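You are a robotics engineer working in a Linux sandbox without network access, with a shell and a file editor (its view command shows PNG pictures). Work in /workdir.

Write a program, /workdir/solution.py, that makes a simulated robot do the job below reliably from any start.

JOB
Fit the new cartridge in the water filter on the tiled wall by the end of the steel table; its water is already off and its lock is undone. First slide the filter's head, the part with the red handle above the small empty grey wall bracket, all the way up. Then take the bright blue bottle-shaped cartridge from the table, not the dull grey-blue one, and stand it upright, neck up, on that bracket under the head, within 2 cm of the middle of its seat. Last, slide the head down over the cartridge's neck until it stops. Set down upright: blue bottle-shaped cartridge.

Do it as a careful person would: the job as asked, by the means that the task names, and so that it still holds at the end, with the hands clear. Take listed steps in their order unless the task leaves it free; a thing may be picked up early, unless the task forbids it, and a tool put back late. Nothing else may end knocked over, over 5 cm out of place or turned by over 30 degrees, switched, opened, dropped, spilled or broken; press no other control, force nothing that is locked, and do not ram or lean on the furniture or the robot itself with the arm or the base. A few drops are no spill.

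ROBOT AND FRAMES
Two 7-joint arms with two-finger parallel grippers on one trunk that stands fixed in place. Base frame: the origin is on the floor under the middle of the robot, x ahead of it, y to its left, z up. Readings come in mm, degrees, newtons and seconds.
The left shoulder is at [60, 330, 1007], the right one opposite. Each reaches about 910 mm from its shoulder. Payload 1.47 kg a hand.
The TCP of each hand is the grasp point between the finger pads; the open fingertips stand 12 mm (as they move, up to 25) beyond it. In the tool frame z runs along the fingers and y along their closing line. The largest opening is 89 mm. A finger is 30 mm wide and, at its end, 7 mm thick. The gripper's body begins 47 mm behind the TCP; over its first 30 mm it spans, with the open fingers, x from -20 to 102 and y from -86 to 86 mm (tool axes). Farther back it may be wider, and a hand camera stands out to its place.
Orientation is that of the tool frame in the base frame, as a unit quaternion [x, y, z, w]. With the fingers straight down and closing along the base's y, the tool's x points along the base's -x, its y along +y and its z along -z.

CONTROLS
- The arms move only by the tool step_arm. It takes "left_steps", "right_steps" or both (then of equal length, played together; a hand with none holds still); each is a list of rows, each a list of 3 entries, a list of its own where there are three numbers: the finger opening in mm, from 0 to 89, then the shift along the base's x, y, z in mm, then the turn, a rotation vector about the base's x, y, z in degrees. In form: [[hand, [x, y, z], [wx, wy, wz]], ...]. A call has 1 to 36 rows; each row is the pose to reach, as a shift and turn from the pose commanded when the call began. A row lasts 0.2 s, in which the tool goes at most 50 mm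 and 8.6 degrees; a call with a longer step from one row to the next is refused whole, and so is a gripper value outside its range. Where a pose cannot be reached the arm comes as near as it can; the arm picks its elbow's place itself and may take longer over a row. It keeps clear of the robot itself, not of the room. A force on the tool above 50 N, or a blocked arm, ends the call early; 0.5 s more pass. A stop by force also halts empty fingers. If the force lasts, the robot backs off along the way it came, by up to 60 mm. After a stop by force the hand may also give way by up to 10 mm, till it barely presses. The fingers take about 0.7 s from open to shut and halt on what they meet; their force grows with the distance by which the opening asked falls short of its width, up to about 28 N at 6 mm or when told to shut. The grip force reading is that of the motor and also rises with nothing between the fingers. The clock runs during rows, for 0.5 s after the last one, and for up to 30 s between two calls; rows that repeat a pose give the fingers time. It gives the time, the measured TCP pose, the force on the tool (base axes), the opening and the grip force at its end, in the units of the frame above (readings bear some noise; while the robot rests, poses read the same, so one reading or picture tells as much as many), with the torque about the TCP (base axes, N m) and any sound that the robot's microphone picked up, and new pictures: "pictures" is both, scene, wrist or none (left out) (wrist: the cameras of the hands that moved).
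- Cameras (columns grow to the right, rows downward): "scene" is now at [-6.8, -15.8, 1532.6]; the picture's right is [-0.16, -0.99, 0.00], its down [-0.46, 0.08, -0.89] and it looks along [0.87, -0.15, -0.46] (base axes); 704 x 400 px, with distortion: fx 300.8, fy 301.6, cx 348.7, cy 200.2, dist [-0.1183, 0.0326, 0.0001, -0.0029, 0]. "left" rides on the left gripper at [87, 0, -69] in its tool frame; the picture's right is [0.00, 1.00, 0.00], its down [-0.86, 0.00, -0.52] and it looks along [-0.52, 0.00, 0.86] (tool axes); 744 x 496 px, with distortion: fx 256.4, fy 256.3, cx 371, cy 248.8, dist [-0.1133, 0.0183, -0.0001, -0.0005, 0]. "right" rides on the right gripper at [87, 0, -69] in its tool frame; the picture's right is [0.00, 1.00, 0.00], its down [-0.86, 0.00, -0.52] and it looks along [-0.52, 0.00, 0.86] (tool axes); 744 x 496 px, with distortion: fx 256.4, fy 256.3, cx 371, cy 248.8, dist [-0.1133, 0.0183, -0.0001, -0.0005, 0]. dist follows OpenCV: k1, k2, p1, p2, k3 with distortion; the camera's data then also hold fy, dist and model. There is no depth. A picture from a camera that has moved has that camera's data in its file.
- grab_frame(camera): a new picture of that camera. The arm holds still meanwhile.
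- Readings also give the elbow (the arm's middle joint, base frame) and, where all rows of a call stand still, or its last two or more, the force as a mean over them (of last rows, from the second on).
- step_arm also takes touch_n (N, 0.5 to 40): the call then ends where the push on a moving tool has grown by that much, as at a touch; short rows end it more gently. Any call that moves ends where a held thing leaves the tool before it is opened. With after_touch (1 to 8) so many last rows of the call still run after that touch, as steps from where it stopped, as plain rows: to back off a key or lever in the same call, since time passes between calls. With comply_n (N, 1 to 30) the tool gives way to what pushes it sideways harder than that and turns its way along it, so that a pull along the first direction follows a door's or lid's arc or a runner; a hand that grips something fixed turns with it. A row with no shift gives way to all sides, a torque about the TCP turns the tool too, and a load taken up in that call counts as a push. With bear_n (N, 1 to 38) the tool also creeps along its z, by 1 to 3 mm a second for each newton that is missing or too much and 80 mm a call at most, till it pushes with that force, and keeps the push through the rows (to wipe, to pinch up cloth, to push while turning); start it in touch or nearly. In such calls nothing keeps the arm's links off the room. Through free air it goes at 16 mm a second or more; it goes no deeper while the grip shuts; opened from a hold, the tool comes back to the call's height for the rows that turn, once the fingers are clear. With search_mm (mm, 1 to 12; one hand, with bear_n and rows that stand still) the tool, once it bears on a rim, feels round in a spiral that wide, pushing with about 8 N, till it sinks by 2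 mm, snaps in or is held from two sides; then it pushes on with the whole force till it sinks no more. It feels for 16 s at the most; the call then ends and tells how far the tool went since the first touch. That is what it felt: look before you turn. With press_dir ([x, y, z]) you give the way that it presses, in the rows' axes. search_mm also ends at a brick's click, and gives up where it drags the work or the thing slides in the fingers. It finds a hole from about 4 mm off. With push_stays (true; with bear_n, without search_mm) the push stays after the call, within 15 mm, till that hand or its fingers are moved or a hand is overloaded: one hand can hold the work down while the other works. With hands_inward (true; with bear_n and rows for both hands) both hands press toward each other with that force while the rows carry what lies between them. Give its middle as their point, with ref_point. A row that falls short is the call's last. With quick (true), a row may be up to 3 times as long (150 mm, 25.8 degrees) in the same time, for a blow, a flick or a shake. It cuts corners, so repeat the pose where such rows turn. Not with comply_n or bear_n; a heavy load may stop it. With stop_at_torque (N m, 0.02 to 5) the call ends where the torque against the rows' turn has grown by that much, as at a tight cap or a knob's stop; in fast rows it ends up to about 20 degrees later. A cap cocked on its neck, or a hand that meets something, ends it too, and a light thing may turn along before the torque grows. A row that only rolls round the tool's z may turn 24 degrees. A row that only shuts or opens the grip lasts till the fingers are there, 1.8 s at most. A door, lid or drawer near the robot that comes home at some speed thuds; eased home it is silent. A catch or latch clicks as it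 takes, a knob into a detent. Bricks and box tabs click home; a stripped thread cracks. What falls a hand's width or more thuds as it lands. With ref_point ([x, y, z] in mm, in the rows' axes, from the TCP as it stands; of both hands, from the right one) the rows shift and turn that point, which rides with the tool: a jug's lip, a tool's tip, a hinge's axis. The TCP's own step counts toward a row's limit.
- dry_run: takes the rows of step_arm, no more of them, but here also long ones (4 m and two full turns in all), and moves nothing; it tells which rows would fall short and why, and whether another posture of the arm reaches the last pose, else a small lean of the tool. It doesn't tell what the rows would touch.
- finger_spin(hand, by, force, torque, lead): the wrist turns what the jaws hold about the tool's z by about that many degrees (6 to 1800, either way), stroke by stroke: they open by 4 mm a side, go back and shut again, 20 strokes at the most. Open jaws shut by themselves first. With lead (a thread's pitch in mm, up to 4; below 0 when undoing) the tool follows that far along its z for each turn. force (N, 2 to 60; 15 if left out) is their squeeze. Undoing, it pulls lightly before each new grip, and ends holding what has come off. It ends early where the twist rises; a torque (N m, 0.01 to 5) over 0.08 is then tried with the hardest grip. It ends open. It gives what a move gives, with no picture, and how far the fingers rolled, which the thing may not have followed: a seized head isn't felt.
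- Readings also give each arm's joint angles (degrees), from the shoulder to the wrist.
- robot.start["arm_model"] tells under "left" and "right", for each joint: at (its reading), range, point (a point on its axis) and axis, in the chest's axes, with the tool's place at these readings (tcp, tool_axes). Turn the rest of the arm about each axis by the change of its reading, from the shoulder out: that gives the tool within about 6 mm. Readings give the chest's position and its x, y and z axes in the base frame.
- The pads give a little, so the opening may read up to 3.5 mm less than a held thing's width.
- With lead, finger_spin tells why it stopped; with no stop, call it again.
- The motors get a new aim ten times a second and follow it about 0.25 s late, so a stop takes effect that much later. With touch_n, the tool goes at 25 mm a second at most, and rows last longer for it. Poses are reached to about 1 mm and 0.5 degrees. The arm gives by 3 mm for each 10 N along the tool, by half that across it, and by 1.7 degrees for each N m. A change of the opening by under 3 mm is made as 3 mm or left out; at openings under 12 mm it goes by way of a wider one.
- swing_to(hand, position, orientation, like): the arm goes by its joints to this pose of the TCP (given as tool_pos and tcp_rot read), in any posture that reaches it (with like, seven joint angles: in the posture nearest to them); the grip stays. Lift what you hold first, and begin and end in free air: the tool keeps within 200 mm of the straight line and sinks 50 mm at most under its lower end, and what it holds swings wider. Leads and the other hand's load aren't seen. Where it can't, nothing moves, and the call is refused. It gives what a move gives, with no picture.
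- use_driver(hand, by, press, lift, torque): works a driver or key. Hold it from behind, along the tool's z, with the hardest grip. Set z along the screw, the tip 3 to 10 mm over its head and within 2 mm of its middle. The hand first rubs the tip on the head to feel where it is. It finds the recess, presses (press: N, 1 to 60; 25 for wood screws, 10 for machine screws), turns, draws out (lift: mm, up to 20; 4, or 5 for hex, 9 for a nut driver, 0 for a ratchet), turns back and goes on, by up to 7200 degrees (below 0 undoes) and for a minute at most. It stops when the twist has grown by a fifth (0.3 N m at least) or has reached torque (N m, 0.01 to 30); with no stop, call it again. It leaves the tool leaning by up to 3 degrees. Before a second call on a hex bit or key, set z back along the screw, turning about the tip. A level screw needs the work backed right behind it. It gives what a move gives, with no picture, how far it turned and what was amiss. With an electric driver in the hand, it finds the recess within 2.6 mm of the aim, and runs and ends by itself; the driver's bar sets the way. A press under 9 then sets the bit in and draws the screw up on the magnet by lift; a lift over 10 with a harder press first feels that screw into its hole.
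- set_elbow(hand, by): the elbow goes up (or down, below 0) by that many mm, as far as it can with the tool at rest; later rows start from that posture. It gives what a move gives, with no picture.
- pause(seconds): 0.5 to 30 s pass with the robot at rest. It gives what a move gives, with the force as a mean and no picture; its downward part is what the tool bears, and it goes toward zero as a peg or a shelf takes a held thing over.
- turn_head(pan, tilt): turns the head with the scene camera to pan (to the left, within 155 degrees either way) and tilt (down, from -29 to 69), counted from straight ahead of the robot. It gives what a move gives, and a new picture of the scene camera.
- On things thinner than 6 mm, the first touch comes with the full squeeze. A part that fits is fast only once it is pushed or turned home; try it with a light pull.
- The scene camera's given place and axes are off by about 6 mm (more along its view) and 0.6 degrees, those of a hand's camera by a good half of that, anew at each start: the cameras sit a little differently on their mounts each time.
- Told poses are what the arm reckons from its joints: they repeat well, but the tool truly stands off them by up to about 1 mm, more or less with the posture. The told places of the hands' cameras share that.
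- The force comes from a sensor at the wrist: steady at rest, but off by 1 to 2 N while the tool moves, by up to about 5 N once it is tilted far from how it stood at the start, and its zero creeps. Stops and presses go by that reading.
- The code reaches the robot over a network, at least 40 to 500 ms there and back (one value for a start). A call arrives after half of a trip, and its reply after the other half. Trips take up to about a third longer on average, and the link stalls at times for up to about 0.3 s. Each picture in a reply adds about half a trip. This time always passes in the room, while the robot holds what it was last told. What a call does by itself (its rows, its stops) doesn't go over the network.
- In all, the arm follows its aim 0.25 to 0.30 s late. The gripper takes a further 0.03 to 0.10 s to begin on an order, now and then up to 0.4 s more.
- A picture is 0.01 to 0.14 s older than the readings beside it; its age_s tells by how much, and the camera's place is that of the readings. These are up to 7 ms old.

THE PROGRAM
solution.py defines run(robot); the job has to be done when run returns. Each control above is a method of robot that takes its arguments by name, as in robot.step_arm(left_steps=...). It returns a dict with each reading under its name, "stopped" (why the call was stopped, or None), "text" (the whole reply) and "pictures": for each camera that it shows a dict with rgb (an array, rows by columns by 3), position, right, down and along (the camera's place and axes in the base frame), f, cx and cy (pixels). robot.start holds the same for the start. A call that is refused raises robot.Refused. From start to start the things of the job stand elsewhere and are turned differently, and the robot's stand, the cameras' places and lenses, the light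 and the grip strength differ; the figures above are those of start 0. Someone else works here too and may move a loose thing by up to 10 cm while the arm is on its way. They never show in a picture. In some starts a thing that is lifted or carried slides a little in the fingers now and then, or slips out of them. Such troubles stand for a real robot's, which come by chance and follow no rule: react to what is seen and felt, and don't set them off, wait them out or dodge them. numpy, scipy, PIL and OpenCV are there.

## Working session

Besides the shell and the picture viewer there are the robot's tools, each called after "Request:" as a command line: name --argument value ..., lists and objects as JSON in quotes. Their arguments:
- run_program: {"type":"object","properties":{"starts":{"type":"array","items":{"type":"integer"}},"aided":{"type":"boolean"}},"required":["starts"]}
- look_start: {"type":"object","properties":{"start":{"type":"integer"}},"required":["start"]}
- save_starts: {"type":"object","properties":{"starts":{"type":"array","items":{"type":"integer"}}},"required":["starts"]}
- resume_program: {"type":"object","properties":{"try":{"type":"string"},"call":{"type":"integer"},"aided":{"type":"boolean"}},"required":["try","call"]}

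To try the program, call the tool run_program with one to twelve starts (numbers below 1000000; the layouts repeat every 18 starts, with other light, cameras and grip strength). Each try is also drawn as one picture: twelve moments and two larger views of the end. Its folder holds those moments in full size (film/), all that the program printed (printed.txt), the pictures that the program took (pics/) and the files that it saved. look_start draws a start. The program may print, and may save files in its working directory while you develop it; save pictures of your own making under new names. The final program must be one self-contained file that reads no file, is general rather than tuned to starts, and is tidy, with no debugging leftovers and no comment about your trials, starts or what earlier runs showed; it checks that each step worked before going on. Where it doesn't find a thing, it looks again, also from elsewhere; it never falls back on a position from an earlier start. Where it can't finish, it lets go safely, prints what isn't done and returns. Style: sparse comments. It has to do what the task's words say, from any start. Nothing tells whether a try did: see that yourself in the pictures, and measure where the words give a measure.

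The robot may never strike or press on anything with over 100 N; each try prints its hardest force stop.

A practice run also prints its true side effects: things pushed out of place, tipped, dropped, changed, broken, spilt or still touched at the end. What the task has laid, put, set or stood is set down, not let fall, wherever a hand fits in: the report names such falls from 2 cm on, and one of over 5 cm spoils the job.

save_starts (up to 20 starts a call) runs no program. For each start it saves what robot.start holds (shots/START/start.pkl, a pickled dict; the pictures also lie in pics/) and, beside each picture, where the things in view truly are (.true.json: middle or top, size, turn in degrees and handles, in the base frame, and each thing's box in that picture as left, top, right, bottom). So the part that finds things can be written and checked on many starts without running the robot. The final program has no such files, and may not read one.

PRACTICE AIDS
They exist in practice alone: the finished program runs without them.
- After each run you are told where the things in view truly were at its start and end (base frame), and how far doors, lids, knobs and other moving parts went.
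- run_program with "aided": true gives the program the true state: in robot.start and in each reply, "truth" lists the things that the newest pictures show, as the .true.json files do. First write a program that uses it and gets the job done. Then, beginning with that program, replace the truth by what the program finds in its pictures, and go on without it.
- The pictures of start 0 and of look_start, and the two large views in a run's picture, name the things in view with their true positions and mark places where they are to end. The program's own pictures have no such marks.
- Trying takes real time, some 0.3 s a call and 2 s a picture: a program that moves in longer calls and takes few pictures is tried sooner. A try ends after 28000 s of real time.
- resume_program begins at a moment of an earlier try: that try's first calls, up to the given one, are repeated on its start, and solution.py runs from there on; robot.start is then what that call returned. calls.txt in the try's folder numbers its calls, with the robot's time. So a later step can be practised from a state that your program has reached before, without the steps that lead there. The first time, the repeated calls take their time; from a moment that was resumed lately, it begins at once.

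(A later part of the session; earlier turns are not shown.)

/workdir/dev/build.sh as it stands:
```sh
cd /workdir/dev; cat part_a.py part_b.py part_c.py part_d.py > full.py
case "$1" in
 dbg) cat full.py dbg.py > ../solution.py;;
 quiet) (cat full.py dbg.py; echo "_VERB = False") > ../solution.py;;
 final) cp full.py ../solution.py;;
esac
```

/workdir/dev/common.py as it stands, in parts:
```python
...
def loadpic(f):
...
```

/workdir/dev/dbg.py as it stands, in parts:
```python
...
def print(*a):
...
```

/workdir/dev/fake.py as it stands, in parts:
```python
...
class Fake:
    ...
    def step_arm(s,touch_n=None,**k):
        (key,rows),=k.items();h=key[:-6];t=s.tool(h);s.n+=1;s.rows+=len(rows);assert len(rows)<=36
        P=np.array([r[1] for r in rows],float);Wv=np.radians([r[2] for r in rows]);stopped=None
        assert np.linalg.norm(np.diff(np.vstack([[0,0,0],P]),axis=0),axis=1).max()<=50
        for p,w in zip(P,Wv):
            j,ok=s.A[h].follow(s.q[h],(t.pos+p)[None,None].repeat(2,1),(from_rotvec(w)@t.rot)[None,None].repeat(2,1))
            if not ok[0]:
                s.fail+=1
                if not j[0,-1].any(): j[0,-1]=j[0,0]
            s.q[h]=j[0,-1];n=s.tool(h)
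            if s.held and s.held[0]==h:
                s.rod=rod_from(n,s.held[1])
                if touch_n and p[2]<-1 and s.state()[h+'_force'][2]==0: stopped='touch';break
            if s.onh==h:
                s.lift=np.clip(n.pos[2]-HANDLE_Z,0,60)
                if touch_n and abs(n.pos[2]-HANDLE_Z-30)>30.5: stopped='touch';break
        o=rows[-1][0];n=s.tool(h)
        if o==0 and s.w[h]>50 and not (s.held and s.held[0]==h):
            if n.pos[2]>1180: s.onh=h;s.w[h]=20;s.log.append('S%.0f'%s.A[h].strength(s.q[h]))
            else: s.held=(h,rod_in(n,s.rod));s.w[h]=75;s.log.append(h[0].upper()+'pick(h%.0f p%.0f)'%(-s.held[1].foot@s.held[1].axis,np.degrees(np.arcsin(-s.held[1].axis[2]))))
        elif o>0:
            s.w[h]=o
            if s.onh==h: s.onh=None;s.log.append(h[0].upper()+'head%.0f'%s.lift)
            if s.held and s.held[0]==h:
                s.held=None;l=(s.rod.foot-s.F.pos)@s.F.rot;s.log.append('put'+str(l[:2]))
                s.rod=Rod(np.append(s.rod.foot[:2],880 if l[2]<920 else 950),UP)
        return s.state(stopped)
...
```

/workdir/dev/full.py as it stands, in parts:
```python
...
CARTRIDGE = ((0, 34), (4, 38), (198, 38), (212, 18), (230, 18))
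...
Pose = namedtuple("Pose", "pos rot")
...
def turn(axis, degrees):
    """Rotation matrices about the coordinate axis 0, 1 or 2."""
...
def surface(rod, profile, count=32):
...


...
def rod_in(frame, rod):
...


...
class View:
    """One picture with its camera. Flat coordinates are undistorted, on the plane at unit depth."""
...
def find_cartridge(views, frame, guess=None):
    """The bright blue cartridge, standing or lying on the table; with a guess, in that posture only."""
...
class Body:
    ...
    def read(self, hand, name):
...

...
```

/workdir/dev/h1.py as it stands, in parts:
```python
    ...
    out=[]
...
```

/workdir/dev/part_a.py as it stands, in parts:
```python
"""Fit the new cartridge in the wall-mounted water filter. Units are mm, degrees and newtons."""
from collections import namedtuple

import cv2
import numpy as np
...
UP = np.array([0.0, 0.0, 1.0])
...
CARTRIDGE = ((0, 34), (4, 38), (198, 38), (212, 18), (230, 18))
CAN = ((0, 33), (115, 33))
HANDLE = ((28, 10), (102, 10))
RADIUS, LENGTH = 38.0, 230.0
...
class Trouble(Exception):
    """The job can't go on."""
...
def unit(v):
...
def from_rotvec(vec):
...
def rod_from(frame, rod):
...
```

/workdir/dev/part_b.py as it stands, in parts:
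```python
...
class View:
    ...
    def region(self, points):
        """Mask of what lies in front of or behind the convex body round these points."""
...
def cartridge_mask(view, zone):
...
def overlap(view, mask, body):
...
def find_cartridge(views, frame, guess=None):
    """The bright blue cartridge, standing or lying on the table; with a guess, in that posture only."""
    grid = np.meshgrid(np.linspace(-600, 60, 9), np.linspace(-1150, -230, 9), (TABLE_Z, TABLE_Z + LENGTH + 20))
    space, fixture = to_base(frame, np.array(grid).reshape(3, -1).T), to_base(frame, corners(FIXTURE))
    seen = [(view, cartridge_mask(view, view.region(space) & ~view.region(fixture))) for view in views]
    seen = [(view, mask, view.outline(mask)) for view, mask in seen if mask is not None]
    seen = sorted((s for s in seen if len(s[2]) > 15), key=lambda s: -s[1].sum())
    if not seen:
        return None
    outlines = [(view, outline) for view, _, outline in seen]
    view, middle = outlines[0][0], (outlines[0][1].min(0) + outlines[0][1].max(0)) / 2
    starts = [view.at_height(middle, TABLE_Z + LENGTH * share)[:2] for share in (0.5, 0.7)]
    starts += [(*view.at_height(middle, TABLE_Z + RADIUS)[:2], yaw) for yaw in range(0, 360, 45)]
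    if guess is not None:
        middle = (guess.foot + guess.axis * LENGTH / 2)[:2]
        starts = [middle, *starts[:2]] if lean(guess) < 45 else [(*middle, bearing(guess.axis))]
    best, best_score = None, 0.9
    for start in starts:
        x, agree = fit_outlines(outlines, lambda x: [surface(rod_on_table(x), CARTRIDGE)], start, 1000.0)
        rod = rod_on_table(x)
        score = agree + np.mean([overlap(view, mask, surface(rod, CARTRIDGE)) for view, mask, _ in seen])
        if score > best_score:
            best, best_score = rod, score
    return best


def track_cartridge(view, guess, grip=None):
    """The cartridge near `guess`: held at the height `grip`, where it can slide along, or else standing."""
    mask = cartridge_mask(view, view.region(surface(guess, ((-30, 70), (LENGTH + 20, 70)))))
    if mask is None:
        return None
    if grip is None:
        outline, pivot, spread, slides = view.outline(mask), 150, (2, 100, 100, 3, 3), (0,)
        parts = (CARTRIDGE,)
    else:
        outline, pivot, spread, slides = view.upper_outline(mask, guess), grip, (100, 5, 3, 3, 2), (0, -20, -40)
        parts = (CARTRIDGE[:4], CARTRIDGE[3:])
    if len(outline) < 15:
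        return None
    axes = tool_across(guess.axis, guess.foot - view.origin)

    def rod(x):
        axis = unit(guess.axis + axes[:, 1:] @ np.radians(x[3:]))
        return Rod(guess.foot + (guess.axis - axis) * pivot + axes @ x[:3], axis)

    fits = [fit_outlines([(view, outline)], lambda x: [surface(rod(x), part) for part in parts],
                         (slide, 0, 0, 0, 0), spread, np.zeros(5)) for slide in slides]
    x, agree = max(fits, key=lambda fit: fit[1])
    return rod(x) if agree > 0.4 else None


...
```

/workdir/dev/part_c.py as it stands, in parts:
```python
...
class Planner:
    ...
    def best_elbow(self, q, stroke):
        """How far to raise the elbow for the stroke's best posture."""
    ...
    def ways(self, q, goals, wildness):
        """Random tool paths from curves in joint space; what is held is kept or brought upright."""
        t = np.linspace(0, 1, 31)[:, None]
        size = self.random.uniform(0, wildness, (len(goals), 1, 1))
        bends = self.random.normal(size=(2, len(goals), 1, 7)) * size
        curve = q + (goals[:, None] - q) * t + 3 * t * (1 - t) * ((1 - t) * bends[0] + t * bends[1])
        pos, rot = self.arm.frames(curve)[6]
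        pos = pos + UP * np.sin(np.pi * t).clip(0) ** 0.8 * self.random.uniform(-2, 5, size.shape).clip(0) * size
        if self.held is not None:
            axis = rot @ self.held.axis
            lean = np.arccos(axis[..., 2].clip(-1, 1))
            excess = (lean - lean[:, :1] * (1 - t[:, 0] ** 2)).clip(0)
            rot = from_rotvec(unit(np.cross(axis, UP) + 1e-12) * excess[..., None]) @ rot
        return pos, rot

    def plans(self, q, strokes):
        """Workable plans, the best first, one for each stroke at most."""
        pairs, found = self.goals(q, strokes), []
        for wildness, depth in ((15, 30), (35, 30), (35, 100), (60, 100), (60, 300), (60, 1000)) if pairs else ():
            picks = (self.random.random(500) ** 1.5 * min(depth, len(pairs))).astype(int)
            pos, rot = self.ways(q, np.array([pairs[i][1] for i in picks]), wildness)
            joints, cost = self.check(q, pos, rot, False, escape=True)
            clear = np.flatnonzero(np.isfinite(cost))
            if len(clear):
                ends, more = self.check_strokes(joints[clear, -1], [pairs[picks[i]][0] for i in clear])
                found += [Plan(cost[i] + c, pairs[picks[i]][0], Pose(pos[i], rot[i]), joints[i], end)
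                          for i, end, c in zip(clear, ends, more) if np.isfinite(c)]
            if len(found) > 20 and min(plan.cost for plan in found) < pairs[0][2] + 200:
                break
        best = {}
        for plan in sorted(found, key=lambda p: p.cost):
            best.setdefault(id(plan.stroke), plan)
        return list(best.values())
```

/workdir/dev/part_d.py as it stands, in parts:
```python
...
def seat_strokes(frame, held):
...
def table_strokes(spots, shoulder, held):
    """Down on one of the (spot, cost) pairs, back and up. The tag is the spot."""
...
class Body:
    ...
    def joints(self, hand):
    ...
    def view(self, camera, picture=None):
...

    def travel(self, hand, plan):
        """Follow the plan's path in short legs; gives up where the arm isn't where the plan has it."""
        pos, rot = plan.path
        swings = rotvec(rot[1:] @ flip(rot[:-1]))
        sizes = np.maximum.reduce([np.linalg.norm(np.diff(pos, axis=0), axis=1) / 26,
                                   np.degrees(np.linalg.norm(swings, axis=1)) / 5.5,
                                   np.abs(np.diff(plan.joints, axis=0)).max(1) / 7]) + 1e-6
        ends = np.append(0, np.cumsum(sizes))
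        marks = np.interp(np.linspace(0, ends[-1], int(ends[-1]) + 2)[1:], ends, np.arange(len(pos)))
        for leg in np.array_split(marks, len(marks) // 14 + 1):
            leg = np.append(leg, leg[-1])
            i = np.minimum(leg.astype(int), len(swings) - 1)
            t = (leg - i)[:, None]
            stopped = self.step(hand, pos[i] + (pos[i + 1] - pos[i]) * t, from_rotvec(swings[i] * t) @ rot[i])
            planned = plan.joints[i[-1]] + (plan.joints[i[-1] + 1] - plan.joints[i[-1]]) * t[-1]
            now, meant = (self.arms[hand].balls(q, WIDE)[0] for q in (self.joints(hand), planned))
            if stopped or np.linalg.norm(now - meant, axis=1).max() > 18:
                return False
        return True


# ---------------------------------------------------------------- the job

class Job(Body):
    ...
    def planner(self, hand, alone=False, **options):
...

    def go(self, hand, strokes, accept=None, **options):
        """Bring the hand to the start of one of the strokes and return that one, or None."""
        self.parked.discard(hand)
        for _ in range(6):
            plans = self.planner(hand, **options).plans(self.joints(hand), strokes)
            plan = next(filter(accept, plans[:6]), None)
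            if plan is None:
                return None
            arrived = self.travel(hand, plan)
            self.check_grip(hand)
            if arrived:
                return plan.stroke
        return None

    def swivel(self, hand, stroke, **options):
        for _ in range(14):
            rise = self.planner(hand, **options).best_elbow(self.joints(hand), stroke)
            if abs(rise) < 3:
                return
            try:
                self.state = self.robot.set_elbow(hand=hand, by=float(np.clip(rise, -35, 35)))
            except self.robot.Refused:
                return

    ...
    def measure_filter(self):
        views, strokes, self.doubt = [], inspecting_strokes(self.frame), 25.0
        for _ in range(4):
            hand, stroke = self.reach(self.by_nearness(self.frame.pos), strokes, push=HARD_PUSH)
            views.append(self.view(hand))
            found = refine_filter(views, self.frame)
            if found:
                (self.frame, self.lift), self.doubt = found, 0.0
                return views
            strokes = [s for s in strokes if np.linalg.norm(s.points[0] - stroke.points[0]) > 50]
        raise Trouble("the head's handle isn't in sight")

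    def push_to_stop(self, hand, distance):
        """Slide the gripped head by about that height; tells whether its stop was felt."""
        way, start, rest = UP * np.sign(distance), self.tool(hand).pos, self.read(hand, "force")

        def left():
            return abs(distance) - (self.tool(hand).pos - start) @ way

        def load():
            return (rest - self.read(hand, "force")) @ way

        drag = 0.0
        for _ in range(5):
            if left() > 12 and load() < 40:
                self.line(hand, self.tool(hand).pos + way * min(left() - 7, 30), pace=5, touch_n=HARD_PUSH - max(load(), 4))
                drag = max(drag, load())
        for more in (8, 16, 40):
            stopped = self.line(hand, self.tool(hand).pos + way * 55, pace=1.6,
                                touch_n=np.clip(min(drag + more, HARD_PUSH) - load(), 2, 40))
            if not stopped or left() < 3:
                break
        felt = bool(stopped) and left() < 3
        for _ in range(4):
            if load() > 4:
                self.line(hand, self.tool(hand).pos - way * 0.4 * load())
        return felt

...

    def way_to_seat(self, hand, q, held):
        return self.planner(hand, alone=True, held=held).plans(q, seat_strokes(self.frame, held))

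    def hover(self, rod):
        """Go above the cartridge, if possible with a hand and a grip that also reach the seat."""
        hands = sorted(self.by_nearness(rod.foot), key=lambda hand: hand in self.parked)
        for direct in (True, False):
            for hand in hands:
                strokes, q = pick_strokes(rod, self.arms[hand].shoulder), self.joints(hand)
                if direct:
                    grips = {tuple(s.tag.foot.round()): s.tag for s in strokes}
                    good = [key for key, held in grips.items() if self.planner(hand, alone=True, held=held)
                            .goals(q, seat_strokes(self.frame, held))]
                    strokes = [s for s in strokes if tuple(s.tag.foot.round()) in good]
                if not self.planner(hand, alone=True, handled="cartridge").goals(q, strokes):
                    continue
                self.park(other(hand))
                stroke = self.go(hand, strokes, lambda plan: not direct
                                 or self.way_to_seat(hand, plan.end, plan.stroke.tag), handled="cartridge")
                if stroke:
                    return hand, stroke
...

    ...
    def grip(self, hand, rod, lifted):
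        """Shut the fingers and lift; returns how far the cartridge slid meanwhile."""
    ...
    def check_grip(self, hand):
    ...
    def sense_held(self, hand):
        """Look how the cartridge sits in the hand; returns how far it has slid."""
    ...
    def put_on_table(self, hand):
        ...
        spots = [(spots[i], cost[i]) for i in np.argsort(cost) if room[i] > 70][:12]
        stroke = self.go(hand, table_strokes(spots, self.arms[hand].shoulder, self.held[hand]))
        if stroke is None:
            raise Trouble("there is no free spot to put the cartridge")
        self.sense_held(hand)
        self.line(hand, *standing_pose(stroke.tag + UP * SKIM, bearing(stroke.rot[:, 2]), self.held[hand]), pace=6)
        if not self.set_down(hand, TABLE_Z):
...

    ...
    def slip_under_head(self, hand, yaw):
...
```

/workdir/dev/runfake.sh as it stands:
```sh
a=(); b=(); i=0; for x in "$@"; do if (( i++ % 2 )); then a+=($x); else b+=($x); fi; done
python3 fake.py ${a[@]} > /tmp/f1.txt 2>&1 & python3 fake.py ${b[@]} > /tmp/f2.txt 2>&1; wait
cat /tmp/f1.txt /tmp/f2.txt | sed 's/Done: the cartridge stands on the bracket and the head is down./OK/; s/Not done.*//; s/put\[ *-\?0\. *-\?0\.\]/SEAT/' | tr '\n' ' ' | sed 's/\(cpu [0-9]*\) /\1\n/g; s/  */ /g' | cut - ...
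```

View /workdir/runs/013_start34/film.png

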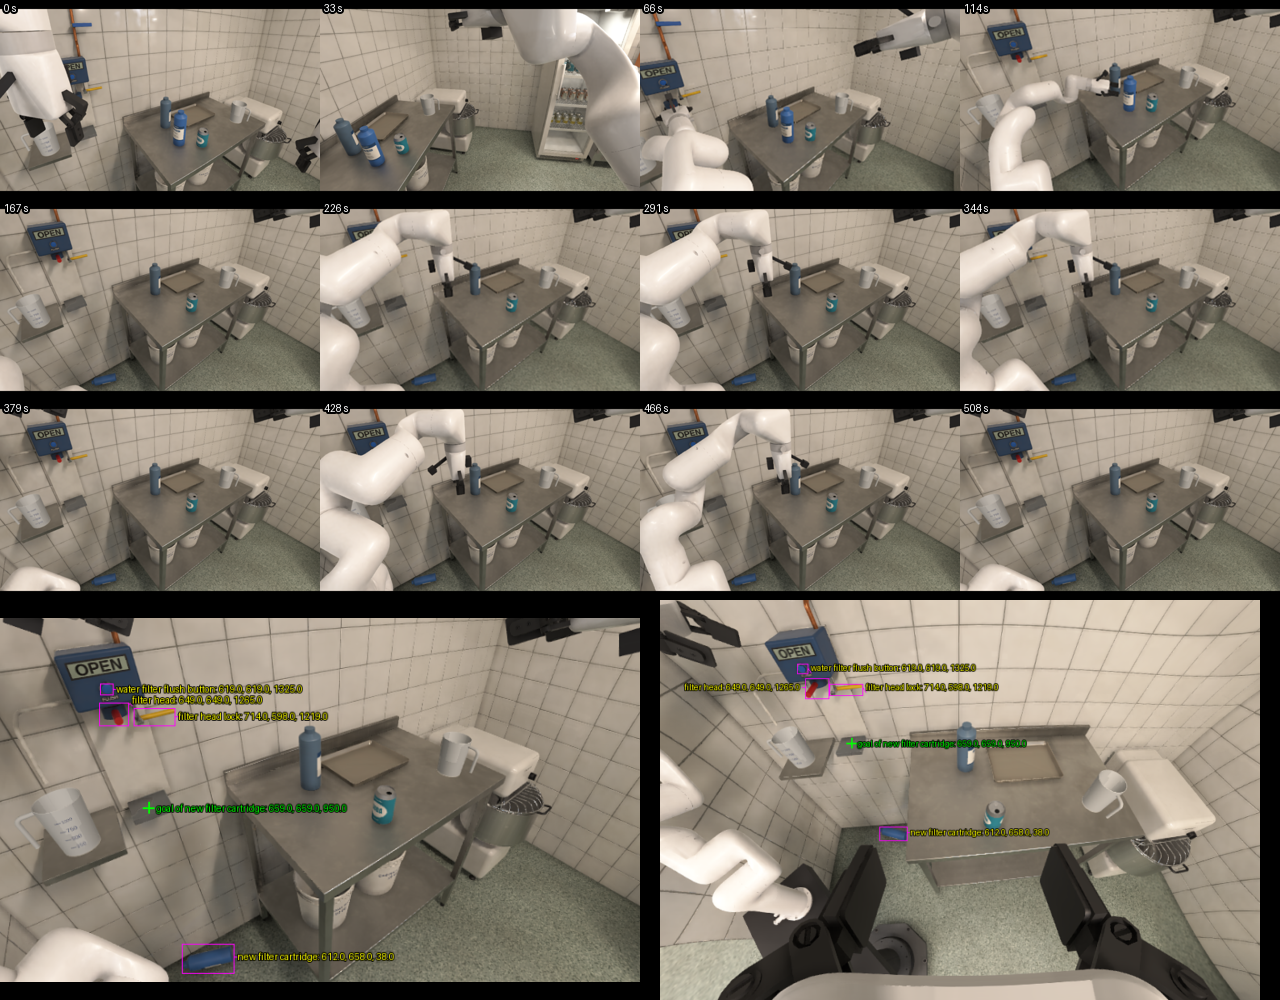

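```bash
cd /workdir/runs; for s in 26 29 31 33 39; do echo "== $s"; awk '/slide_head 60/{p=1} p{print}' 013_start$s/log.txt | grep -E '^#|^Try|^Stop|find_cart' | grep -vE 'park|allows|travel.*True|strength|push_to|take|grip' | sed -E 's/ cpu[0-9]*//; s/ t[0-9.]+//; s/find_cartridge: //; s/mid\[[^]]*\] //; s/([0-9]\.[0-9])[0-9]+/\1/; s/sense_held (left|right)/sh/; s/ +/ /g' | tr '\n' ';' | cut -c1-1900; echo; done
```

```text
== 26
#30 slide_head 60.0 ; #35 (3, 'lean0.0 ERR[0.7 0.5 0. ] tilt0'); #40 (3, 'lean0.0 ERR[-0.5 0.9 0. ] tilt0'); #43 (1, 'lean0.0 ERR[ 3.2 -11.2 0. ] tilt0'); #45 (1, 'lean0.0 ERR[-0.5 2.5 0. ] tilt0');Trying again: the cartridge has moved.; #53 (3, 'lean0.0 ERR[0.5 0.6 0. ] tilt0'); #58 (3, 'lean0.0 ERR[-0.3 1. 0. ] tilt0'); #61 (1, 'lean0.0 ERR[ 3.8 -12.3 0. ] tilt0'); #63 (1, 'lean0.0 ERR[-0.3 2.3 0. ] tilt0');Trying again: the cartridge has moved.; #71 (3, 'lean0.0 ERR[0.5 0.7 0. ] tilt0'); #77 (3, 'lean0.0 ERR[ 1.5 -1.3 0. ] tilt0'); #80 (1, 'lean0.0 ERR[ 1.5 -2.2 0. ] tilt0'); #82 (1, 'lean0.0 ERR[ 1.6 -2.6 0. ] tilt0'); #84 (1, 'lean0.0 ERR[ 2.1 -4. 0. ] tilt0');#87 sh 2.2;#90 sh 56.4;#90 put_on_seat right False;#93 sh 2.6;#96 sh 1.4;#98 set_down right 880.0 ;#101 put_on_table right ; #106 (3, 'lean0.0 ERR[ 2.4 -1.3 0. ] tilt0'); #111 (3, 'lean0.0 ERR[ 1.7 -2.3 0. ] tilt0'); #114 (1, 'lean0.0 ERR[ 2.3 -3.4 0. ] tilt0'); #116 (1, 'lean0.0 ERR[ 2. -3.3 0. ] tilt0'); #118 (1, 'lean0.0 ERR[ 1.9 -3.8 0. ] tilt0');#121 sh 27.7;#123 sh 1.2;#125 set_down right 880.0 ;Trying again: the cartridge slid in the fingers.; #133 (3, 'lean0.0 ERR[ 2.5 -0.2 0. ] tilt0'); #138 (3, 'lean0.0 ERR[ 2. -1.4 0. ] tilt0'); #141 (1, 'lean0.0 ERR[ 2.2 -2.3 0. ] tilt0'); #143 (1, 'lean0.0 ERR[ 2.3 -2.6 0. ] tilt0'); #145 (1, 'lean0.0 ERR[ 2.1 -2.9 0. ] tilt0');#148 sh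 1.8;#151 sh 0.9;#154 sh 1.6;#156 sh 0.1;#158 set_down right 950.0 ;#160 put_on_seat right True;#173 slide_head 0.0 ;

== 29
#48 slide_head 60.0 ; #53 (3, 'lean0.0 ERR[1.7 2.8 0. ] tilt0'); #58 (3, 'lean0.0 ERR[ 0.2 -0.7 0. ] tilt0'); #61 (1, 'lean0.0 ERR[-0. -3.6 0. ] tilt0'); #63 (1, 'lean0.0 ERR[-0.2 -3.6 0. ] tilt0'); #65 (1, 'lean0.0 ERR[-0.8 -4.7 0. ] tilt0');#68 sh 2.6;#72 sh 11.4;#75 sh 0.4;#77 sh 0.4;#79 set_down left 950.0 ;#81 put_on_seat left True;#94 slide_head 0.0 ;

== 31
#36 slide_head 60.0 ; #41 (3, 'lean0.0 ERR[-0.1 -2.2 0. ] tilt0'); #46 (3, 'lean0.0 ERR[ 0.9 -2.2 0. ] tilt0'); #49 (1, 'lean0.0 ERR[ 0.7 -3.8 0. ] tilt0'); #51 (1, 'lean0.0 ERR[ 0.5 -3.2 0. ] tilt0'); #53 (1, 'lean0.0 ERR[ 0.4 -3.5 0. ] tilt0');#56 sh 1.8;#60 sh 0.4;#63 sh 0.5;#65 sh 0.1;#67 set_down left 950.0 ;#69 put_on_seat left True;#82 slide_head 0.0 ;

== 33
#30 slide_head 60.0 ; #35 (3, 'lean0.0 ERR[ 0.6 -5.3 0. ] tilt0'); #40 (3, 'lean0.0 ERR[-0.7 -0.4 0. ] tilt0'); #43 (1, 'lean0.0 ERR[1.8 3.9 0. ] tilt0'); #45 (1, 'lean0.0 ERR[1.8 4.1 0. ] tilt0'); #47 (1, 'lean0.0 ERR[3.4 5. 0. ] tilt0');#50 sh 26.5;#52 sh 0.9;#54 set_down right 880.0 ;Trying again: the cartridge slid in the fingers.; #62 (3, 'lean0.0 ERR[ 1. -5. 0.] tilt0'); #67 (3, 'lean0.0 ERR[-0.8 -0.3 0. ] tilt0'); #70 (1, 'lean0.0 ERR[1.7 3.7 0. ] tilt0'); #72 (1, 'lean0.0 ERR[1.7 4. 0. ] tilt0'); #74 (1, 'lean0.0 ERR[3.1 5.1 0. ] tilt0');#77 sh 4.4;#80 sh 4.2;#83 sh 0.5;#85 sh 0.5;#87 set_down right 950.0 ;#89 put_on_seat right True;#104 slide_head 0.0 ;

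== 39
#30 slide_head 60.0 ; #36 (3, 'lean90.0 ERR[ 1.8 -0.4 1. ] tilt90'); #40 (3, 'lean90.0 ERR[ 0.8 -1.1 1. ] tilt90'); #43 (1, 'lean90.0 ERR[-0.5 1.4 1. ] tilt90'); #45 (1, 'lean90.0 ERR[-1. 2.3 1. ] tilt90'); #47 (1, 'lean90.0 ERR[-3.3 2.4 1. ] tilt90');#50 sh 6.8;#50 put_on_seat right False;#53 sh 1.2;#56 sh 0.2;#58 set_down right 880.0 ;#61 put_on_table right ; #66 (3, 'lean0.0 ERR[ 2.2 -2.1 0. ] tilt0'); #71 (3, 'lean0.0 ERR[-0.4 -0.4 0. ] tilt0'); #74 (1, 'lean0.0 ERR[-1.7 -2.7 0. ] tilt0'); #76 (1, 'lean0.0 ERR[-2. -3.4 0. ] tilt0'); #78 (1, 'lean0.0 ERR[-2.3 -3.4 0. ] tilt0');#81 sh 1.7;#86 sh 1.0;#89 sh 0.6;#91 sh 0.3;#93 set_down left 950.0 ;#95 put_on_seat left True;#108 slide_head 0.0 ;
```

```bash
cd /workdir/runs; awk '{print} /slide_head 60/{exit}' 013_start29/log.txt | grep -v camera_shift | cut -c1-170 | tail -n +8 | head -70; grep -c set_elbow 013_start29/calls.txt; cd ../dev; cat > pic.py <<'E'
import sys,glob
def pic(run,n):
    grabs=[int(l.split()[0]) for l in open(f'../runs/{run}/calls.txt') if 'grab_frame' in l]
    pics=[f for f in sorted(glob.glob(f'../runs/{run}/pics/*.png')) if 'scene' not in f and '/000_' not in f]
    return dict(zip(grabs,pics))[n]
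if __name__=='__main__': print(*[f"{sys.argv[1]}:{pic(sys.argv[1],int(n)).split('/')[-1][:-4]}" for n in sys.argv[2:]])
E
python3 h1.py $(python3 pic.py 013_start26 43 45 90) $(python3 pic.py 013_start34 53)
```

```text
    #6 t24.9 r n13 d[59.6 15.6 53.6] tnNone p[379.0, -302.1, 1539.8] F[-0.2, 0.1, -0.2] w88.8  
#6 t24.9 cpu3 travel right True
  #13 find_filter: [653.5 594.6] yaw 45.7 ERR[0.9 8.5]
    #14 t44.1 r n13 d[ 57.2 109.  -60. ] tnNone p[435.6, -192.5, 1480.9] F[-0.2, 0.1, -0.2] w88.8  
#14 t44.1 cpu5 travel right True
#14 t44.1 cpu5 park right 
    #15 t48.3 l n13 d[ 135.9  100.6 -245. ] tnNone p[515.0, 403.2, 1294.7] F[0.1, 0.0, -0.1] w88.8  
    #16 t51.9 l n13 d[ 76.9 -28.3 -57.7] tnNone p[591.9, 374.2, 1236.9] F[0.8, 0.9, -0.5] w88.8  
#16 t51.9 cpu6 travel left True
  #17 refine_filter: ('[657.4 587.3] yaw 45.7 ERR[-1.6  0.6]', np.float64(0.0))
#17 t51.9 cpu7 park right 
    #18 t58.6 l n12 d[-33.  -45.1 -70. ] tnNone p[558.5, 329.5, 1167.3] F[0.0, 0.0, -0.2] w88.8  
    #19 t62.0 l n12 d[  32.5 -156.1   77.6] tnNone p[591.4, 173.3, 1244.9] F[0.2, -0.3, 0.4] w88.8  
    #20 t65.2 l n11 d[43.1 96.6 53.4] tnNone p[634.4, 270.2, 1297.9] F[1.0, -0.1, 0.3] w88.8  
    #21 t68.3 l n11 d[ -92.9  198.3 -100.9] tnNone p[541.6, 468.5, 1196.8] F[1.0, 0.4, -0.2] w88.8  
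#21 t68.3 cpu9 travel left True
  #36 refine_filter: ('[657.9 588.3] yaw 45.7 ERR[-0.6  1.1]', np.float64(0.0))
  #36 head_lift: (np.float64(-0.013858483890583456), -0.0)
    #37 t91.5 l n2 d[0.3 1.1 0.2] tnNone p[541.6, 469.5, 1196.9] F[1.0, 0.3, -0.1] w52.0  
    #38 t96.1 l n18 d[56.2 57.3  0.1] tn10.0 p[597.9, 526.5, 1197.6] F[0.9, 0.5, -0.1] w52.0  
    #39 t98.2 l n4 d[0 0 0] tnNone p[598.1, 526.3, 1197.5] F[2.1, -0.3, -0.1] w20.0  
# strength left [-103.  -43.   84.  132.   45.  -26.    4.] 43.0
    #40 t101.0 l n8 d[ 0.  0. 30.] tn40.0 p[598.2, 526.4, 1221.4] F[-0.7, -0.5, -20.5] w20.0  
    #41 t103.4 l n7 d[ 0.   0.  29.1] tn23.6 p[598.3, 526.5, 1250.7] F[-2.6, -1.5, -19.9] w20.0  
    #42 t106.5 l n36 d[ 0.  0. 55.] tn8.600000000000001 p[598.2, 526.7, 1259.3] F[-1.0, -1.8, -13.4] w20.0 in row 11 (left hand): TOUCH; cmd on the row's line, as far alo
    #43 t107.8 l n2 d[ 0.   0.  -5.3] tnNone p[598.2, 526.7, 1259.2] F[5.3, 4.0, -4.7] w20.0  
    #44 t109.2 l n2 d[ 0.   0.  -1.8] tnNone p[598.2, 526.6, 1259.0] F[3.3, 2.3, 3.5] w20.0  
#44 t109.2 cpu12 push_to_stop left 60.013858483890544 True
    #45 t112.0 l n4 d[0 0 0] tnNone p[598.1, 526.7, 1259.1] F[0.9, 0.2, 0.2] w52.5  
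    #46 t115.0 l n10 d[-56.2 -57.2   0. ] tnNone p[541.6, 469.0, 1252.1] F[0.9, 0.3, 0.1] w52.5  
    #47 t117.2 l n4 d[0 0 0] tnNone p[541.8, 468.8, 1252.2] F[0.9, 0.4, -0.1] w88.8  
  #48 head_lift: (np.float64(59.8643242138848), 60.0)
#48 t117.2 cpu12 slide_head 60.0 
14
```

View /tmp/o.png

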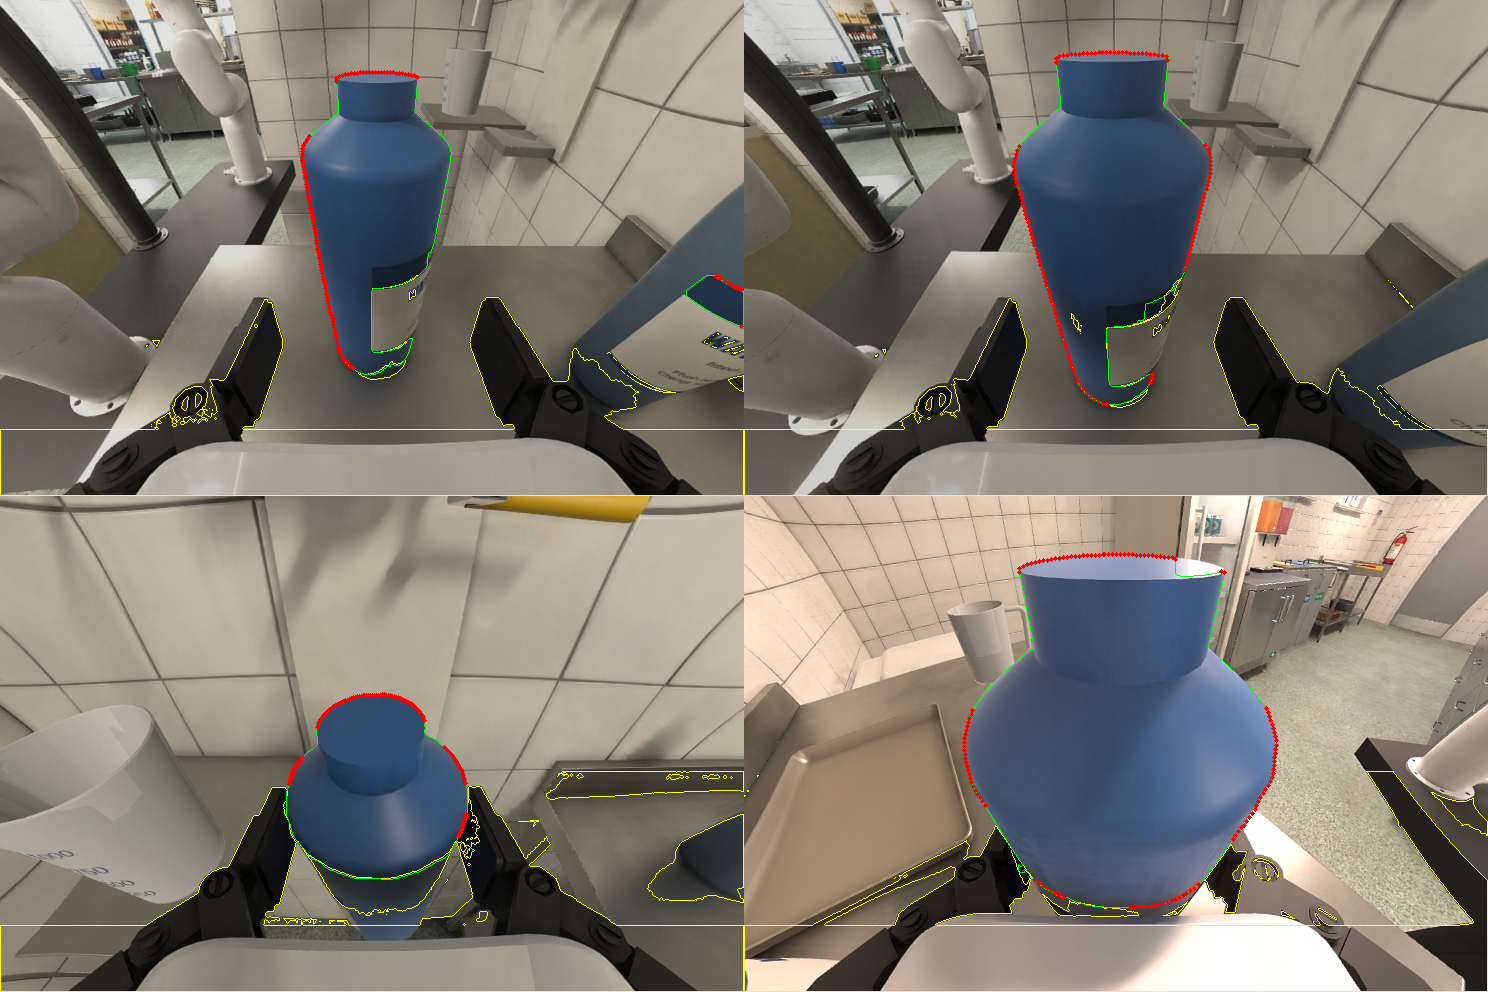

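```bash
cd /workdir/dev; cat > h6.py <<'E'
import os; os.environ['OPENBLAS_NUM_THREADS']='1'
import sys,glob,re,numpy as np,full
from full import *
from common import loadpic
np.set_printoptions(precision=2,suppress=True,linewidth=170)
last={}
ov=full.overlap
def o(v,m,b):
    r=ov(v,m,b);last.setdefault(tuple(b[0].round()),[]).append(r);return r
full.overlap=o
for run in sys.argv[1:]:
    log=open(f'../runs/{run}/log.txt').read()
    m=re.findall(r"refine_filter: \('\[\s*(\S+)\s+(\S+)\s*\] yaw (\S+)",log)[-1];F=Pose(np.array([float(m[0]),float(m[1]),0]),turn(2,float(m[2])))
    P=sorted(glob.glob(f'../runs/{run}/pics/*.png'))[3:];k=0
    for i,f in enumerate(P[:-2]):
        if 'scene' in f and 'left' in P[i+1] and 'right' in P[i+2]:
            last.clear();V=[View(loadpic(g),'scene' not in g) for g in P[i:i+3]];r=find_cartridge(V,F)
            print(run,f[-13:-10],r and (rod_in(F,r).foot.round(),np.array(last[tuple(surface(r,CARTRIDGE)[0].round())])));k+=1
            if k>8: break
E
python3 h6.py 013_start34 013_start39 013_start33 > /tmp/a.txt & python3 h6.py 013_start26 013_start23 013_start24 013_start29 013_start45 013_start30 > /tmp/b.txt; wait; cat /tmp/a.txt /tmp/b.txt | sed 's/array//g'
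```

```text
013_start34 015 (([-343., -492.,  880.]), ([0.83, 0.93, 0.87, 0.83, 0.93, 0.87]))
013_start34 049 (([-343., -492.,  880.]), ([0.82, 0.95, 0.95, 0.82, 0.95, 0.95]))
013_start34 055 (([-342., -494.,  880.]), ([0.79, 0.83, 0.93, 0.79, 0.83, 0.93]))
013_start34 076 (([-402., -137.,  918.]), ([0.19, 0.19, 0.19, 0.19]))
013_start34 082 None
013_start34 088 None
013_start34 092 (([-384.,  -88.,  918.]), ([0.2]))
013_start34 099 None
013_start34 104 None
013_start39 047 (([-426., -370.,  918.]), ([0.94, 0.88, 0.93, 0.94, 0.88, 0.95, 0.94, 0.88, 0.95, 0.94, 0.88, 0.93]))
013_start39 052 (([-425., -372.,  918.]), ([0.96, 0.85, 0.94, 0.96, 0.85, 0.94, 0.96, 0.85, 0.94, 0.96, 0.85, 0.94]))
013_start39 084 (([-422., -341.,  880.]), ([0.89, 0.93, 0.87, 0.89, 0.93, 0.87]))
013_start39 090 (([-423., -340.,  880.]), ([0.93, 0.89, 0.92, 0.93, 0.89, 0.92]))
013_start33 044 (([-302., -379.,  880.]), ([0.94, 0.92, 0.19, 0.94, 0.92, 0.19]))
013_start33 050 (([-299., -383.,  880.]), ([0.44, 0.87, 0.9 , 0.44, 0.87, 0.9 ]))
013_start33 077 (([-301., -378.,  880.]), ([0.92, 0.58, 0.91, 0.92, 0.58, 0.91]))
013_start33 083 (([-299., -383.,  880.]), ([0.44, 0.87, 0.89, 0.44, 0.87, 0.89]))
013_start26 044 (([-318., -426.,  880.]), ([0.86, 0.88, 0.95, 0.86, 0.88, 0.95]))
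013_start26 050 (([-317., -426.,  880.]), ([0.98, 0.86, 0.96, 0.98, 0.86, 0.96]))
013_start26 066 (([-319., -426.,  880.]), ([0.85, 0.88, 0.95, 0.85, 0.88, 0.95]))
013_start26 072 (([-316., -426.,  880.]), ([0.98, 0.86, 0.96, 0.98, 0.86, 0.96]))
013_start26 087 (([-319., -426.,  880.]), ([0.85, 0.89, 0.95, 0.85, 0.89, 0.95]))
013_start26 094 (([-321., -424.,  880.]), ([0.98, 0.56, 0.98, 0.56]))
013_start26 127 (([-397., -340.,  880.]), ([0.89, 0.95, 0.73, 0.89, 0.95, 0.73]))
013_start26 132 (([-401., -339.,  880.]), ([0.96, 0.36, 0.81, 0.96, 0.36, 0.81]))
013_start26 156 (([-396., -340.,  880.]), ([0.88, 0.95, 0.74, 0.88, 0.95, 0.74]))
013_start23 039 (([-522., -428.,  880.]), ([0.81, 0.95, 0.96, 0.81, 0.95, 0.96]))
013_start23 045 (([-516., -428.,  880.]), ([0.8 , 0.72, 0.91, 0.8 , 0.72, 0.91]))
013_start24 037 (([-237., -438.,  880.]), ([0.66, 0.94, 0.66, 0.66, 0.94, 0.66]))
013_start24 043 (([-243., -436.,  880.]), ([0.93, 0.35, 0.93, 0.35]))
013_start29 014 (([-416., -374.,  880.]), ([0.9 , 0.65, 0.69, 0.9 , 0.65, 0.69]))
013_start29 067 (([-417., -381.,  880.]), ([0.74, 0.86, 0.64, 0.74, 0.86, 0.64]))
013_start29 073 (([-423., -383.,  880.]), ([0.83, 0.65, 0.91, 0.83, 0.65, 0.91]))
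013_start45 035 (([-428., -489.,  880.]), ([0.93, 0.95, 0.9 , 0.93, 0.95, 0.9 ]))
013_start45 041 (([-427., -488.,  880.]), ([0.97, 0.87, 0.97, 0.87]))
013_start30 039 (([-326., -329.,  880.]), ([0.82, 0.91, 0.7 , 0.82, 0.91, 0.7 ]))
013_start30 045 (([-324., -329.,  880.]), ([0.93, 0.47, 0.93, 0.47]))
```

```bash
cd /workdir/dev; python3 - <<'E'
s=open('part_b.py').read()
s=s.replace('''    seen = [(view, cartridge_mask(view, view.region(space) & ~view.region(fixture))) for view in views]
''','''    if guess is not None:
        space = surface(guess, SURROUND)
    seen = [(view, cartridge_mask(view, view.region(space) & ~view.region(fixture))) for view in views]
''')
s=s.replace('''        score = agree + np.mean([overlap(view, mask, surface(rod, CARTRIDGE)) for view, mask, _ in seen])
        if score > best_score:
            best, best_score = rod, score
''','''        overlaps = [overlap(view, mask, surface(rod, CARTRIDGE)) for view, mask, _ in seen]
        if max(overlaps) > 0.4 and agree + np.mean(overlaps) > best_score:
            best, best_score = rod, agree + np.mean(overlaps)
''')
s=s.replace("view.region(surface(guess, ((-30, 70), (LENGTH + 20, 70))))","view.region(surface(guess, SURROUND))")
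s=s.replace("(100, 5, 3, 3, 2), (0, -20, -40)","(100, 5, 3, 3, 2), (0, -25, -50)")
open('part_b.py','w').write(s)
s=open('part_a.py').read()
s=s.replace("CAN = ((0, 33), (115, 33))\n","SURROUND = ((-30, 60), (250, 60))\nCAN = ((0, 33), (115, 33))\n")
open('part_a.py','w').write(s)
s=open('part_c.py').read()
s=s.replace('''        """Random tool paths from curves in joint space; what is held is kept or brought upright."""''','''        """Random tool paths from curves in joint space; what is held is kept upright, and mostly low."""''')
s=s.replace('''        pos = pos + UP * np.sin(np.pi * t).clip(0) ** 0.8 * self.random.uniform(-2, 5, size.shape).clip(0) * size
        if self.held is not None:
''','''        if self.held is not None:
            rise = pos[:, -1:, 2:] - pos[:, :1, 2:]
            level = pos[:, :1, 2:] + np.maximum(rise * t ** 0.4, rise * t ** 2.5)
            pos = pos + UP * (level - pos[..., 2:]) * (self.random.random(size.shape) < 0.7)
''')
s=s.replace('''            rot = from_rotvec(unit(np.cross(axis, UP) + 1e-12) * excess[..., None]) @ rot
        return pos, rot
''','''            rot = from_rotvec(unit(np.cross(axis, UP) + 1e-12) * excess[..., None]) @ rot
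        arch = self.random.uniform(-3, 5, size.shape).clip(0) * size
        return pos + UP * arch * np.sin(np.pi * t).clip(0) ** 0.8, rot
''')
s=s.replace('''            clear = np.flatnonzero(np.isfinite(cost))
''','''            if self.held is not None:
                cost += 1.5 * (pos[..., 2].max(1) - pos[:, [0, -1], 2].max(1) - 20).clip(0)
            clear = np.flatnonzero(np.isfinite(cost))
''')
open('part_c.py','w').write(s)
s=open('part_d.py').read()
a=s.index('    def travel(self');b=s.index('# ---------------------------------------------------------------- the job')
tr=s[a:b].rstrip()+'\n\n'
s=s[:a].rstrip()+'\n\n\n'+s[b:]
tr=tr.replace('''            if stopped or np.linalg.norm(now - meant, axis=1).max() > 18:
''','''            slid = self.sense_held(hand) if hand in self.held else 0
            if stopped or slid > 12 or np.linalg.norm(now - meant, axis=1).max() > 18:
''').replace("gives up where the arm isn't where the plan has it.","gives up where the arm or its load isn't as planned.")
s=s.replace('    def go(self, hand',tr+'    def go(self, hand')
s=s.replace('''            arrived = self.travel(hand, plan)
            self.check_grip(hand)
            if arrived:
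                return plan.stroke
''','''            if self.travel(hand, plan):
                return plan.stroke
''')
s=s.replace('''        """Bring the hand to the start of one of the strokes and return that one, or None."""
        self.parked.discard(hand)
        for _ in range(6):
            plans = self.planner(hand, **options).plans(self.joints(hand), strokes)
''','''        """Bring the hand to the start of one of the strokes and return that one, or None.

        For a hand with a load, `strokes` is a function of how the load sits in it."""
        self.parked.discard(hand)
        for _ in range(6):
            choice = strokes(self.held[hand]) if callable(strokes) else strokes
            plans = self.planner(hand, **options).plans(self.joints(hand), choice)
''')
s=s.replace('''        stroke = self.go(hand, table_strokes(spots, self.arms[hand].shoulder, self.held[hand]))
''','''        stroke = self.go(hand, lambda held: table_strokes(spots, self.arms[hand].shoulder, held))
''')
s=s.replace('''            raise Trouble("there is no free spot to put the cartridge")
        self.sense_held(hand)
''','''            raise Trouble("there is no free spot to put the cartridge")
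''')
s=s.replace('''        for _ in range(5):
            stroke = self.go(hand, seat_strokes(self.frame, self.held[hand]))
            if stroke is None:
                break
            if self.sense_held(hand) < 12 and self.slip_under_head(hand, stroke.tag):
''','''        for _ in range(4):
            stroke = self.go(hand, lambda held: seat_strokes(self.frame, held))
            if stroke is None:
                break
            if self.slip_under_head(hand, stroke.tag):
''')
s=s.replace('''        for _ in range(14):
            rise = self.planner(hand, **options).best_elbow(self.joints(hand), stroke)
            if abs(rise) < 3:
                return
''','''        way = 0
        for _ in range(14):
            rise = self.planner(hand, **options).best_elbow(self.joints(hand), stroke)
            if abs(rise) < 3 or rise * way < 0:
                return
            way = rise
''')
open('part_d.py','w').write(s)
s=open('fake.py').read()
s=s.replace("                s.rod=rod_from(n,s.held[1])\n","                s.rod=rod_from(n,s.held[1]);s.top=max(getattr(s,'top',0),surface(s.rod,CARTRIDGE)[:,2].min()-880);s.hr=getattr(s,'hr',0)+1\n")
s=s.replace("s.log.append('put'+str(l[:2]))","s.log.append('put'+str(l[:2])+' top%.0f r%d'%(s.top,s.hr));s.top=s.hr=0")
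open('fake.py','w').write(s)
E
sh build.sh dbg; time bash runfake.sh $(seq 0 17)
```

```text
1 OK e-17 S44 Lhead60 Lpick(h132 p12) SEAT top88 r79 S45 Lhead0 calls 44 rows 459 kinfail 0 cpu 13
3 OK S28 Lhead60 Rpick(h121 p-10) put[-425. -345.] top121 r61 Lpick(h130 p-0) SEAT top88 r74 S30 Lhead0 calls 71 rows 713 kinfail 1 cpu 12
5 OK e-35 e-35 e-35 e-35 e-35 e-35 e-35 e-32 S42 Lhead60 Lpick(h132 p12) SEAT top104 r79 S23 Lhead0 calls 45 rows 470 kinfail 0 cpu 11
7 OK S39 Lhead60 Rpick(h132 p12) SEAT top88 r72 S21 Rhead0 calls 52 rows 554 kinfail 1 cpu 20
9 OK S29 Lhead60 Rpick(h130 p0) SEAT top88 r78 S20 Rhead0 calls 47 rows 496 kinfail 0 cpu 26
11 OK S39 Lhead60 Lpick(h132 p12) SEAT top180 r91 S35 Lhead0 calls 47 rows 493 kinfail 0 cpu 10
13 OK e18 S41 Lhead60 Lpick(h130 p0) SEAT top361 r94 S20 Lhead0 calls 46 rows 480 kinfail 0 cpu 9
15 OK e4 S38 Rhead60 Rpick(h132 p12) SEAT top88 r73 S23 Rhead0 calls 49 rows 525 kinfail 0 cpu 9
17 OK S39 Lhead60 Rpick(h130 p-0) put[-470. -345.] top44 r43 Lpick(h130 p-0) SEAT top88 r74 S35 Lhead0 calls 70 rows 717 kinfail 0 cpu 18
0 OK S37 Lhead60 Rpick(h130 p-0) SEAT top88 r71 S24 Rhead0 calls 52 rows 554 kinfail 0 cpu 13
2 OK S37 Lhead60 Lpick(h130 p0) SEAT top429 r93 S30 Lhead0 calls 47 rows 487 kinfail 0 cpu 10
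4 OK e-7 S41 Lhead60 Lpick(h132 p12) SEAT top88 r78 S37 Lhead0 calls 48 rows 508 kinfail 0 cpu 13
6 OK S42 Lhead60 Rpick(h132 p12) SEAT top88 r72 S21 Rhead0 calls 49 rows 515 kinfail 0 cpu 10
8 OK e-13 S44 Lhead60 Rpick(h132 p12) SEAT top88 r73 S32 Rhead0 calls 47 rows 491 kinfail 1 cpu 13
10 OK S28 Rhead60 Rpick(h130 p-0) SEAT top88 r76 S28 Rhead0 calls 49 rows 527 kinfail 0 cpu 11
12 OK S31 Lhead60 Rpick(h130 p-0) SEAT top88 r71 S21 Rhead0 calls 54 rows 583 kinfail 0 cpu 11
14 OK S47 Lhead60 Lpick(h132 p12) SEAT top89 r78 S42 Lhead0 calls 47 rows 497 kinfail 0 cpu 11
16 OK e-35 e-35 e-35 e-35 e-35 e-35 e-35 S45 Lhead60 Lpick(h132 p12) SEAT top112 r92 S35 Lhead0 calls 49 rows 531 kinfail 0 cpu 13
real	2m11.709s
user	3m53.972s
sys	0m3.145s
```

```bash
cd /workdir/dev; python3 - <<'E'
s=open('part_d.py').read()
s=s.replace("def go(self, hand, strokes, accept=None, **options):","def go(self, hand, strokes, sequel=None, **options):")
s=s.replace('''        For a hand with a load, `strokes` is a function of how the load sits in it."""''','''        For a loaded hand, `strokes` is a function of the grip. `sequel` gives the plans that can follow a plan."""''')
s=s.replace('''            plan = next(filter(accept, plans[:6]), None)
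            if plan is None:
                return None
''','''            if sequel:
                plans = [plan._replace(cost=plan.cost + after.cost) for plan in plans[:3] + plans[3:18:3]
                         for after in sequel(plan)[:1]]
            if not plans:
                return None
            plan = min(plans, key=lambda plan: plan.cost)
''')
s=s.replace('''    def way_to_seat(self, hand, q, held):
        return self.planner(hand, alone=True, held=held).plans(q, seat_strokes(self.frame, held))
''','''    def ways_to_seat(self, hand, pick):
        held = pick.stroke.tag
        return self.planner(hand, alone=True, held=held).plans(pick.end, seat_strokes(self.frame, held))
''')
s=s.replace('''                stroke = self.go(hand, strokes, lambda plan: not direct
                                 or self.way_to_seat(hand, plan.end, plan.stroke.tag), handled="cartridge")
''','''                sequel = partial(self.ways_to_seat, hand) if direct else None
                stroke = self.go(hand, strokes, sequel, handled="cartridge")
''')
open('part_d.py','w').write(s)
s=open('part_a.py').read()
s=s.replace("from collections import namedtuple\n","from collections import namedtuple\nfrom functools import partial\n")
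open('part_a.py','w').write(s)
E
sh build.sh dbg; time bash runfake.sh 2 13 11 16 2 13 9 3 17 5 4 14
```

```text
13 OK e19 S41 Lhead60 Lpick(h132 p12) SEAT top88 r72 S34 Lhead0 calls 45 rows 461 kinfail 0 cpu 18
16 OK e6 S35 Lhead60 Lpick(h132 p12) SEAT top124 r87 S33 Lhead0 calls 47 rows 484 kinfail 0 cpu 15
13 OK e19 S41 Lhead60 Lpick(h130 p0) SEAT top91 r73 S31 Lhead0 calls 46 rows 471 kinfail 0 cpu 16
3 OK S29 Lhead60 Rpick(h121 p-10) put[-470. -345.] top121 r61 Lpick(h130 p-0) SEAT top88 r74 S32 Lhead0 calls 70 rows 714 kinfail 1 cpu 21
5 OK e-35 e-35 e-35 e-35 e-35 e-35 e-35 e-32 S42 Lhead60 Lpick(h132 p12) SEAT top88 r78 S23 Lhead0 calls 44 rows 456 kinfail 0 cpu 24
14 OK e-35 S42 Lhead60 Lpick(h132 p12) SEAT top88 r92 S33 Lhead0 calls 47 rows 492 kinfail 0 cpu 19
2 OK e-26 S41 Lhead60 Lpick(h132 p12) SEAT top88 r72 S31 Lhead0 calls 46 rows 477 kinfail 0 cpu 21
11 OK S41 Lhead60 Lpick(h132 p12) SEAT top88 r74 S39 Lhead0 calls 45 rows 474 kinfail 0 cpu 15
2 OK e-35 e-35 e-35 e-35 e-35 e-35 e-21 S46 Lhead60 Lpick(h132 p12) SEAT top90 r71 S31 Lhead0 calls 49 rows 511 kinfail 0 cpu 20
9 OK S30 Lhead60 Rpick(h130 p-0) SEAT top88 r78 S20 Rhead0 calls 46 rows 479 kinfail 0 cpu 27
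17 OK S29 Lhead60 Rpick(h130 p-0) put[-470. -345.] top40 r44 Lpick(h132 p12) SEAT top133 r107 S29 Lhead0 calls 71 rows 690 kinfail 0 cpu 26
4 OK S35 Lhead60 Lpick(h132 p12) SEAT top88 r78 S38 Lhead0 calls 47 rows 494 kinfail 0 cpu 20
real	2m11.132s
user	4m0.101s
sys	0m2.171s
```

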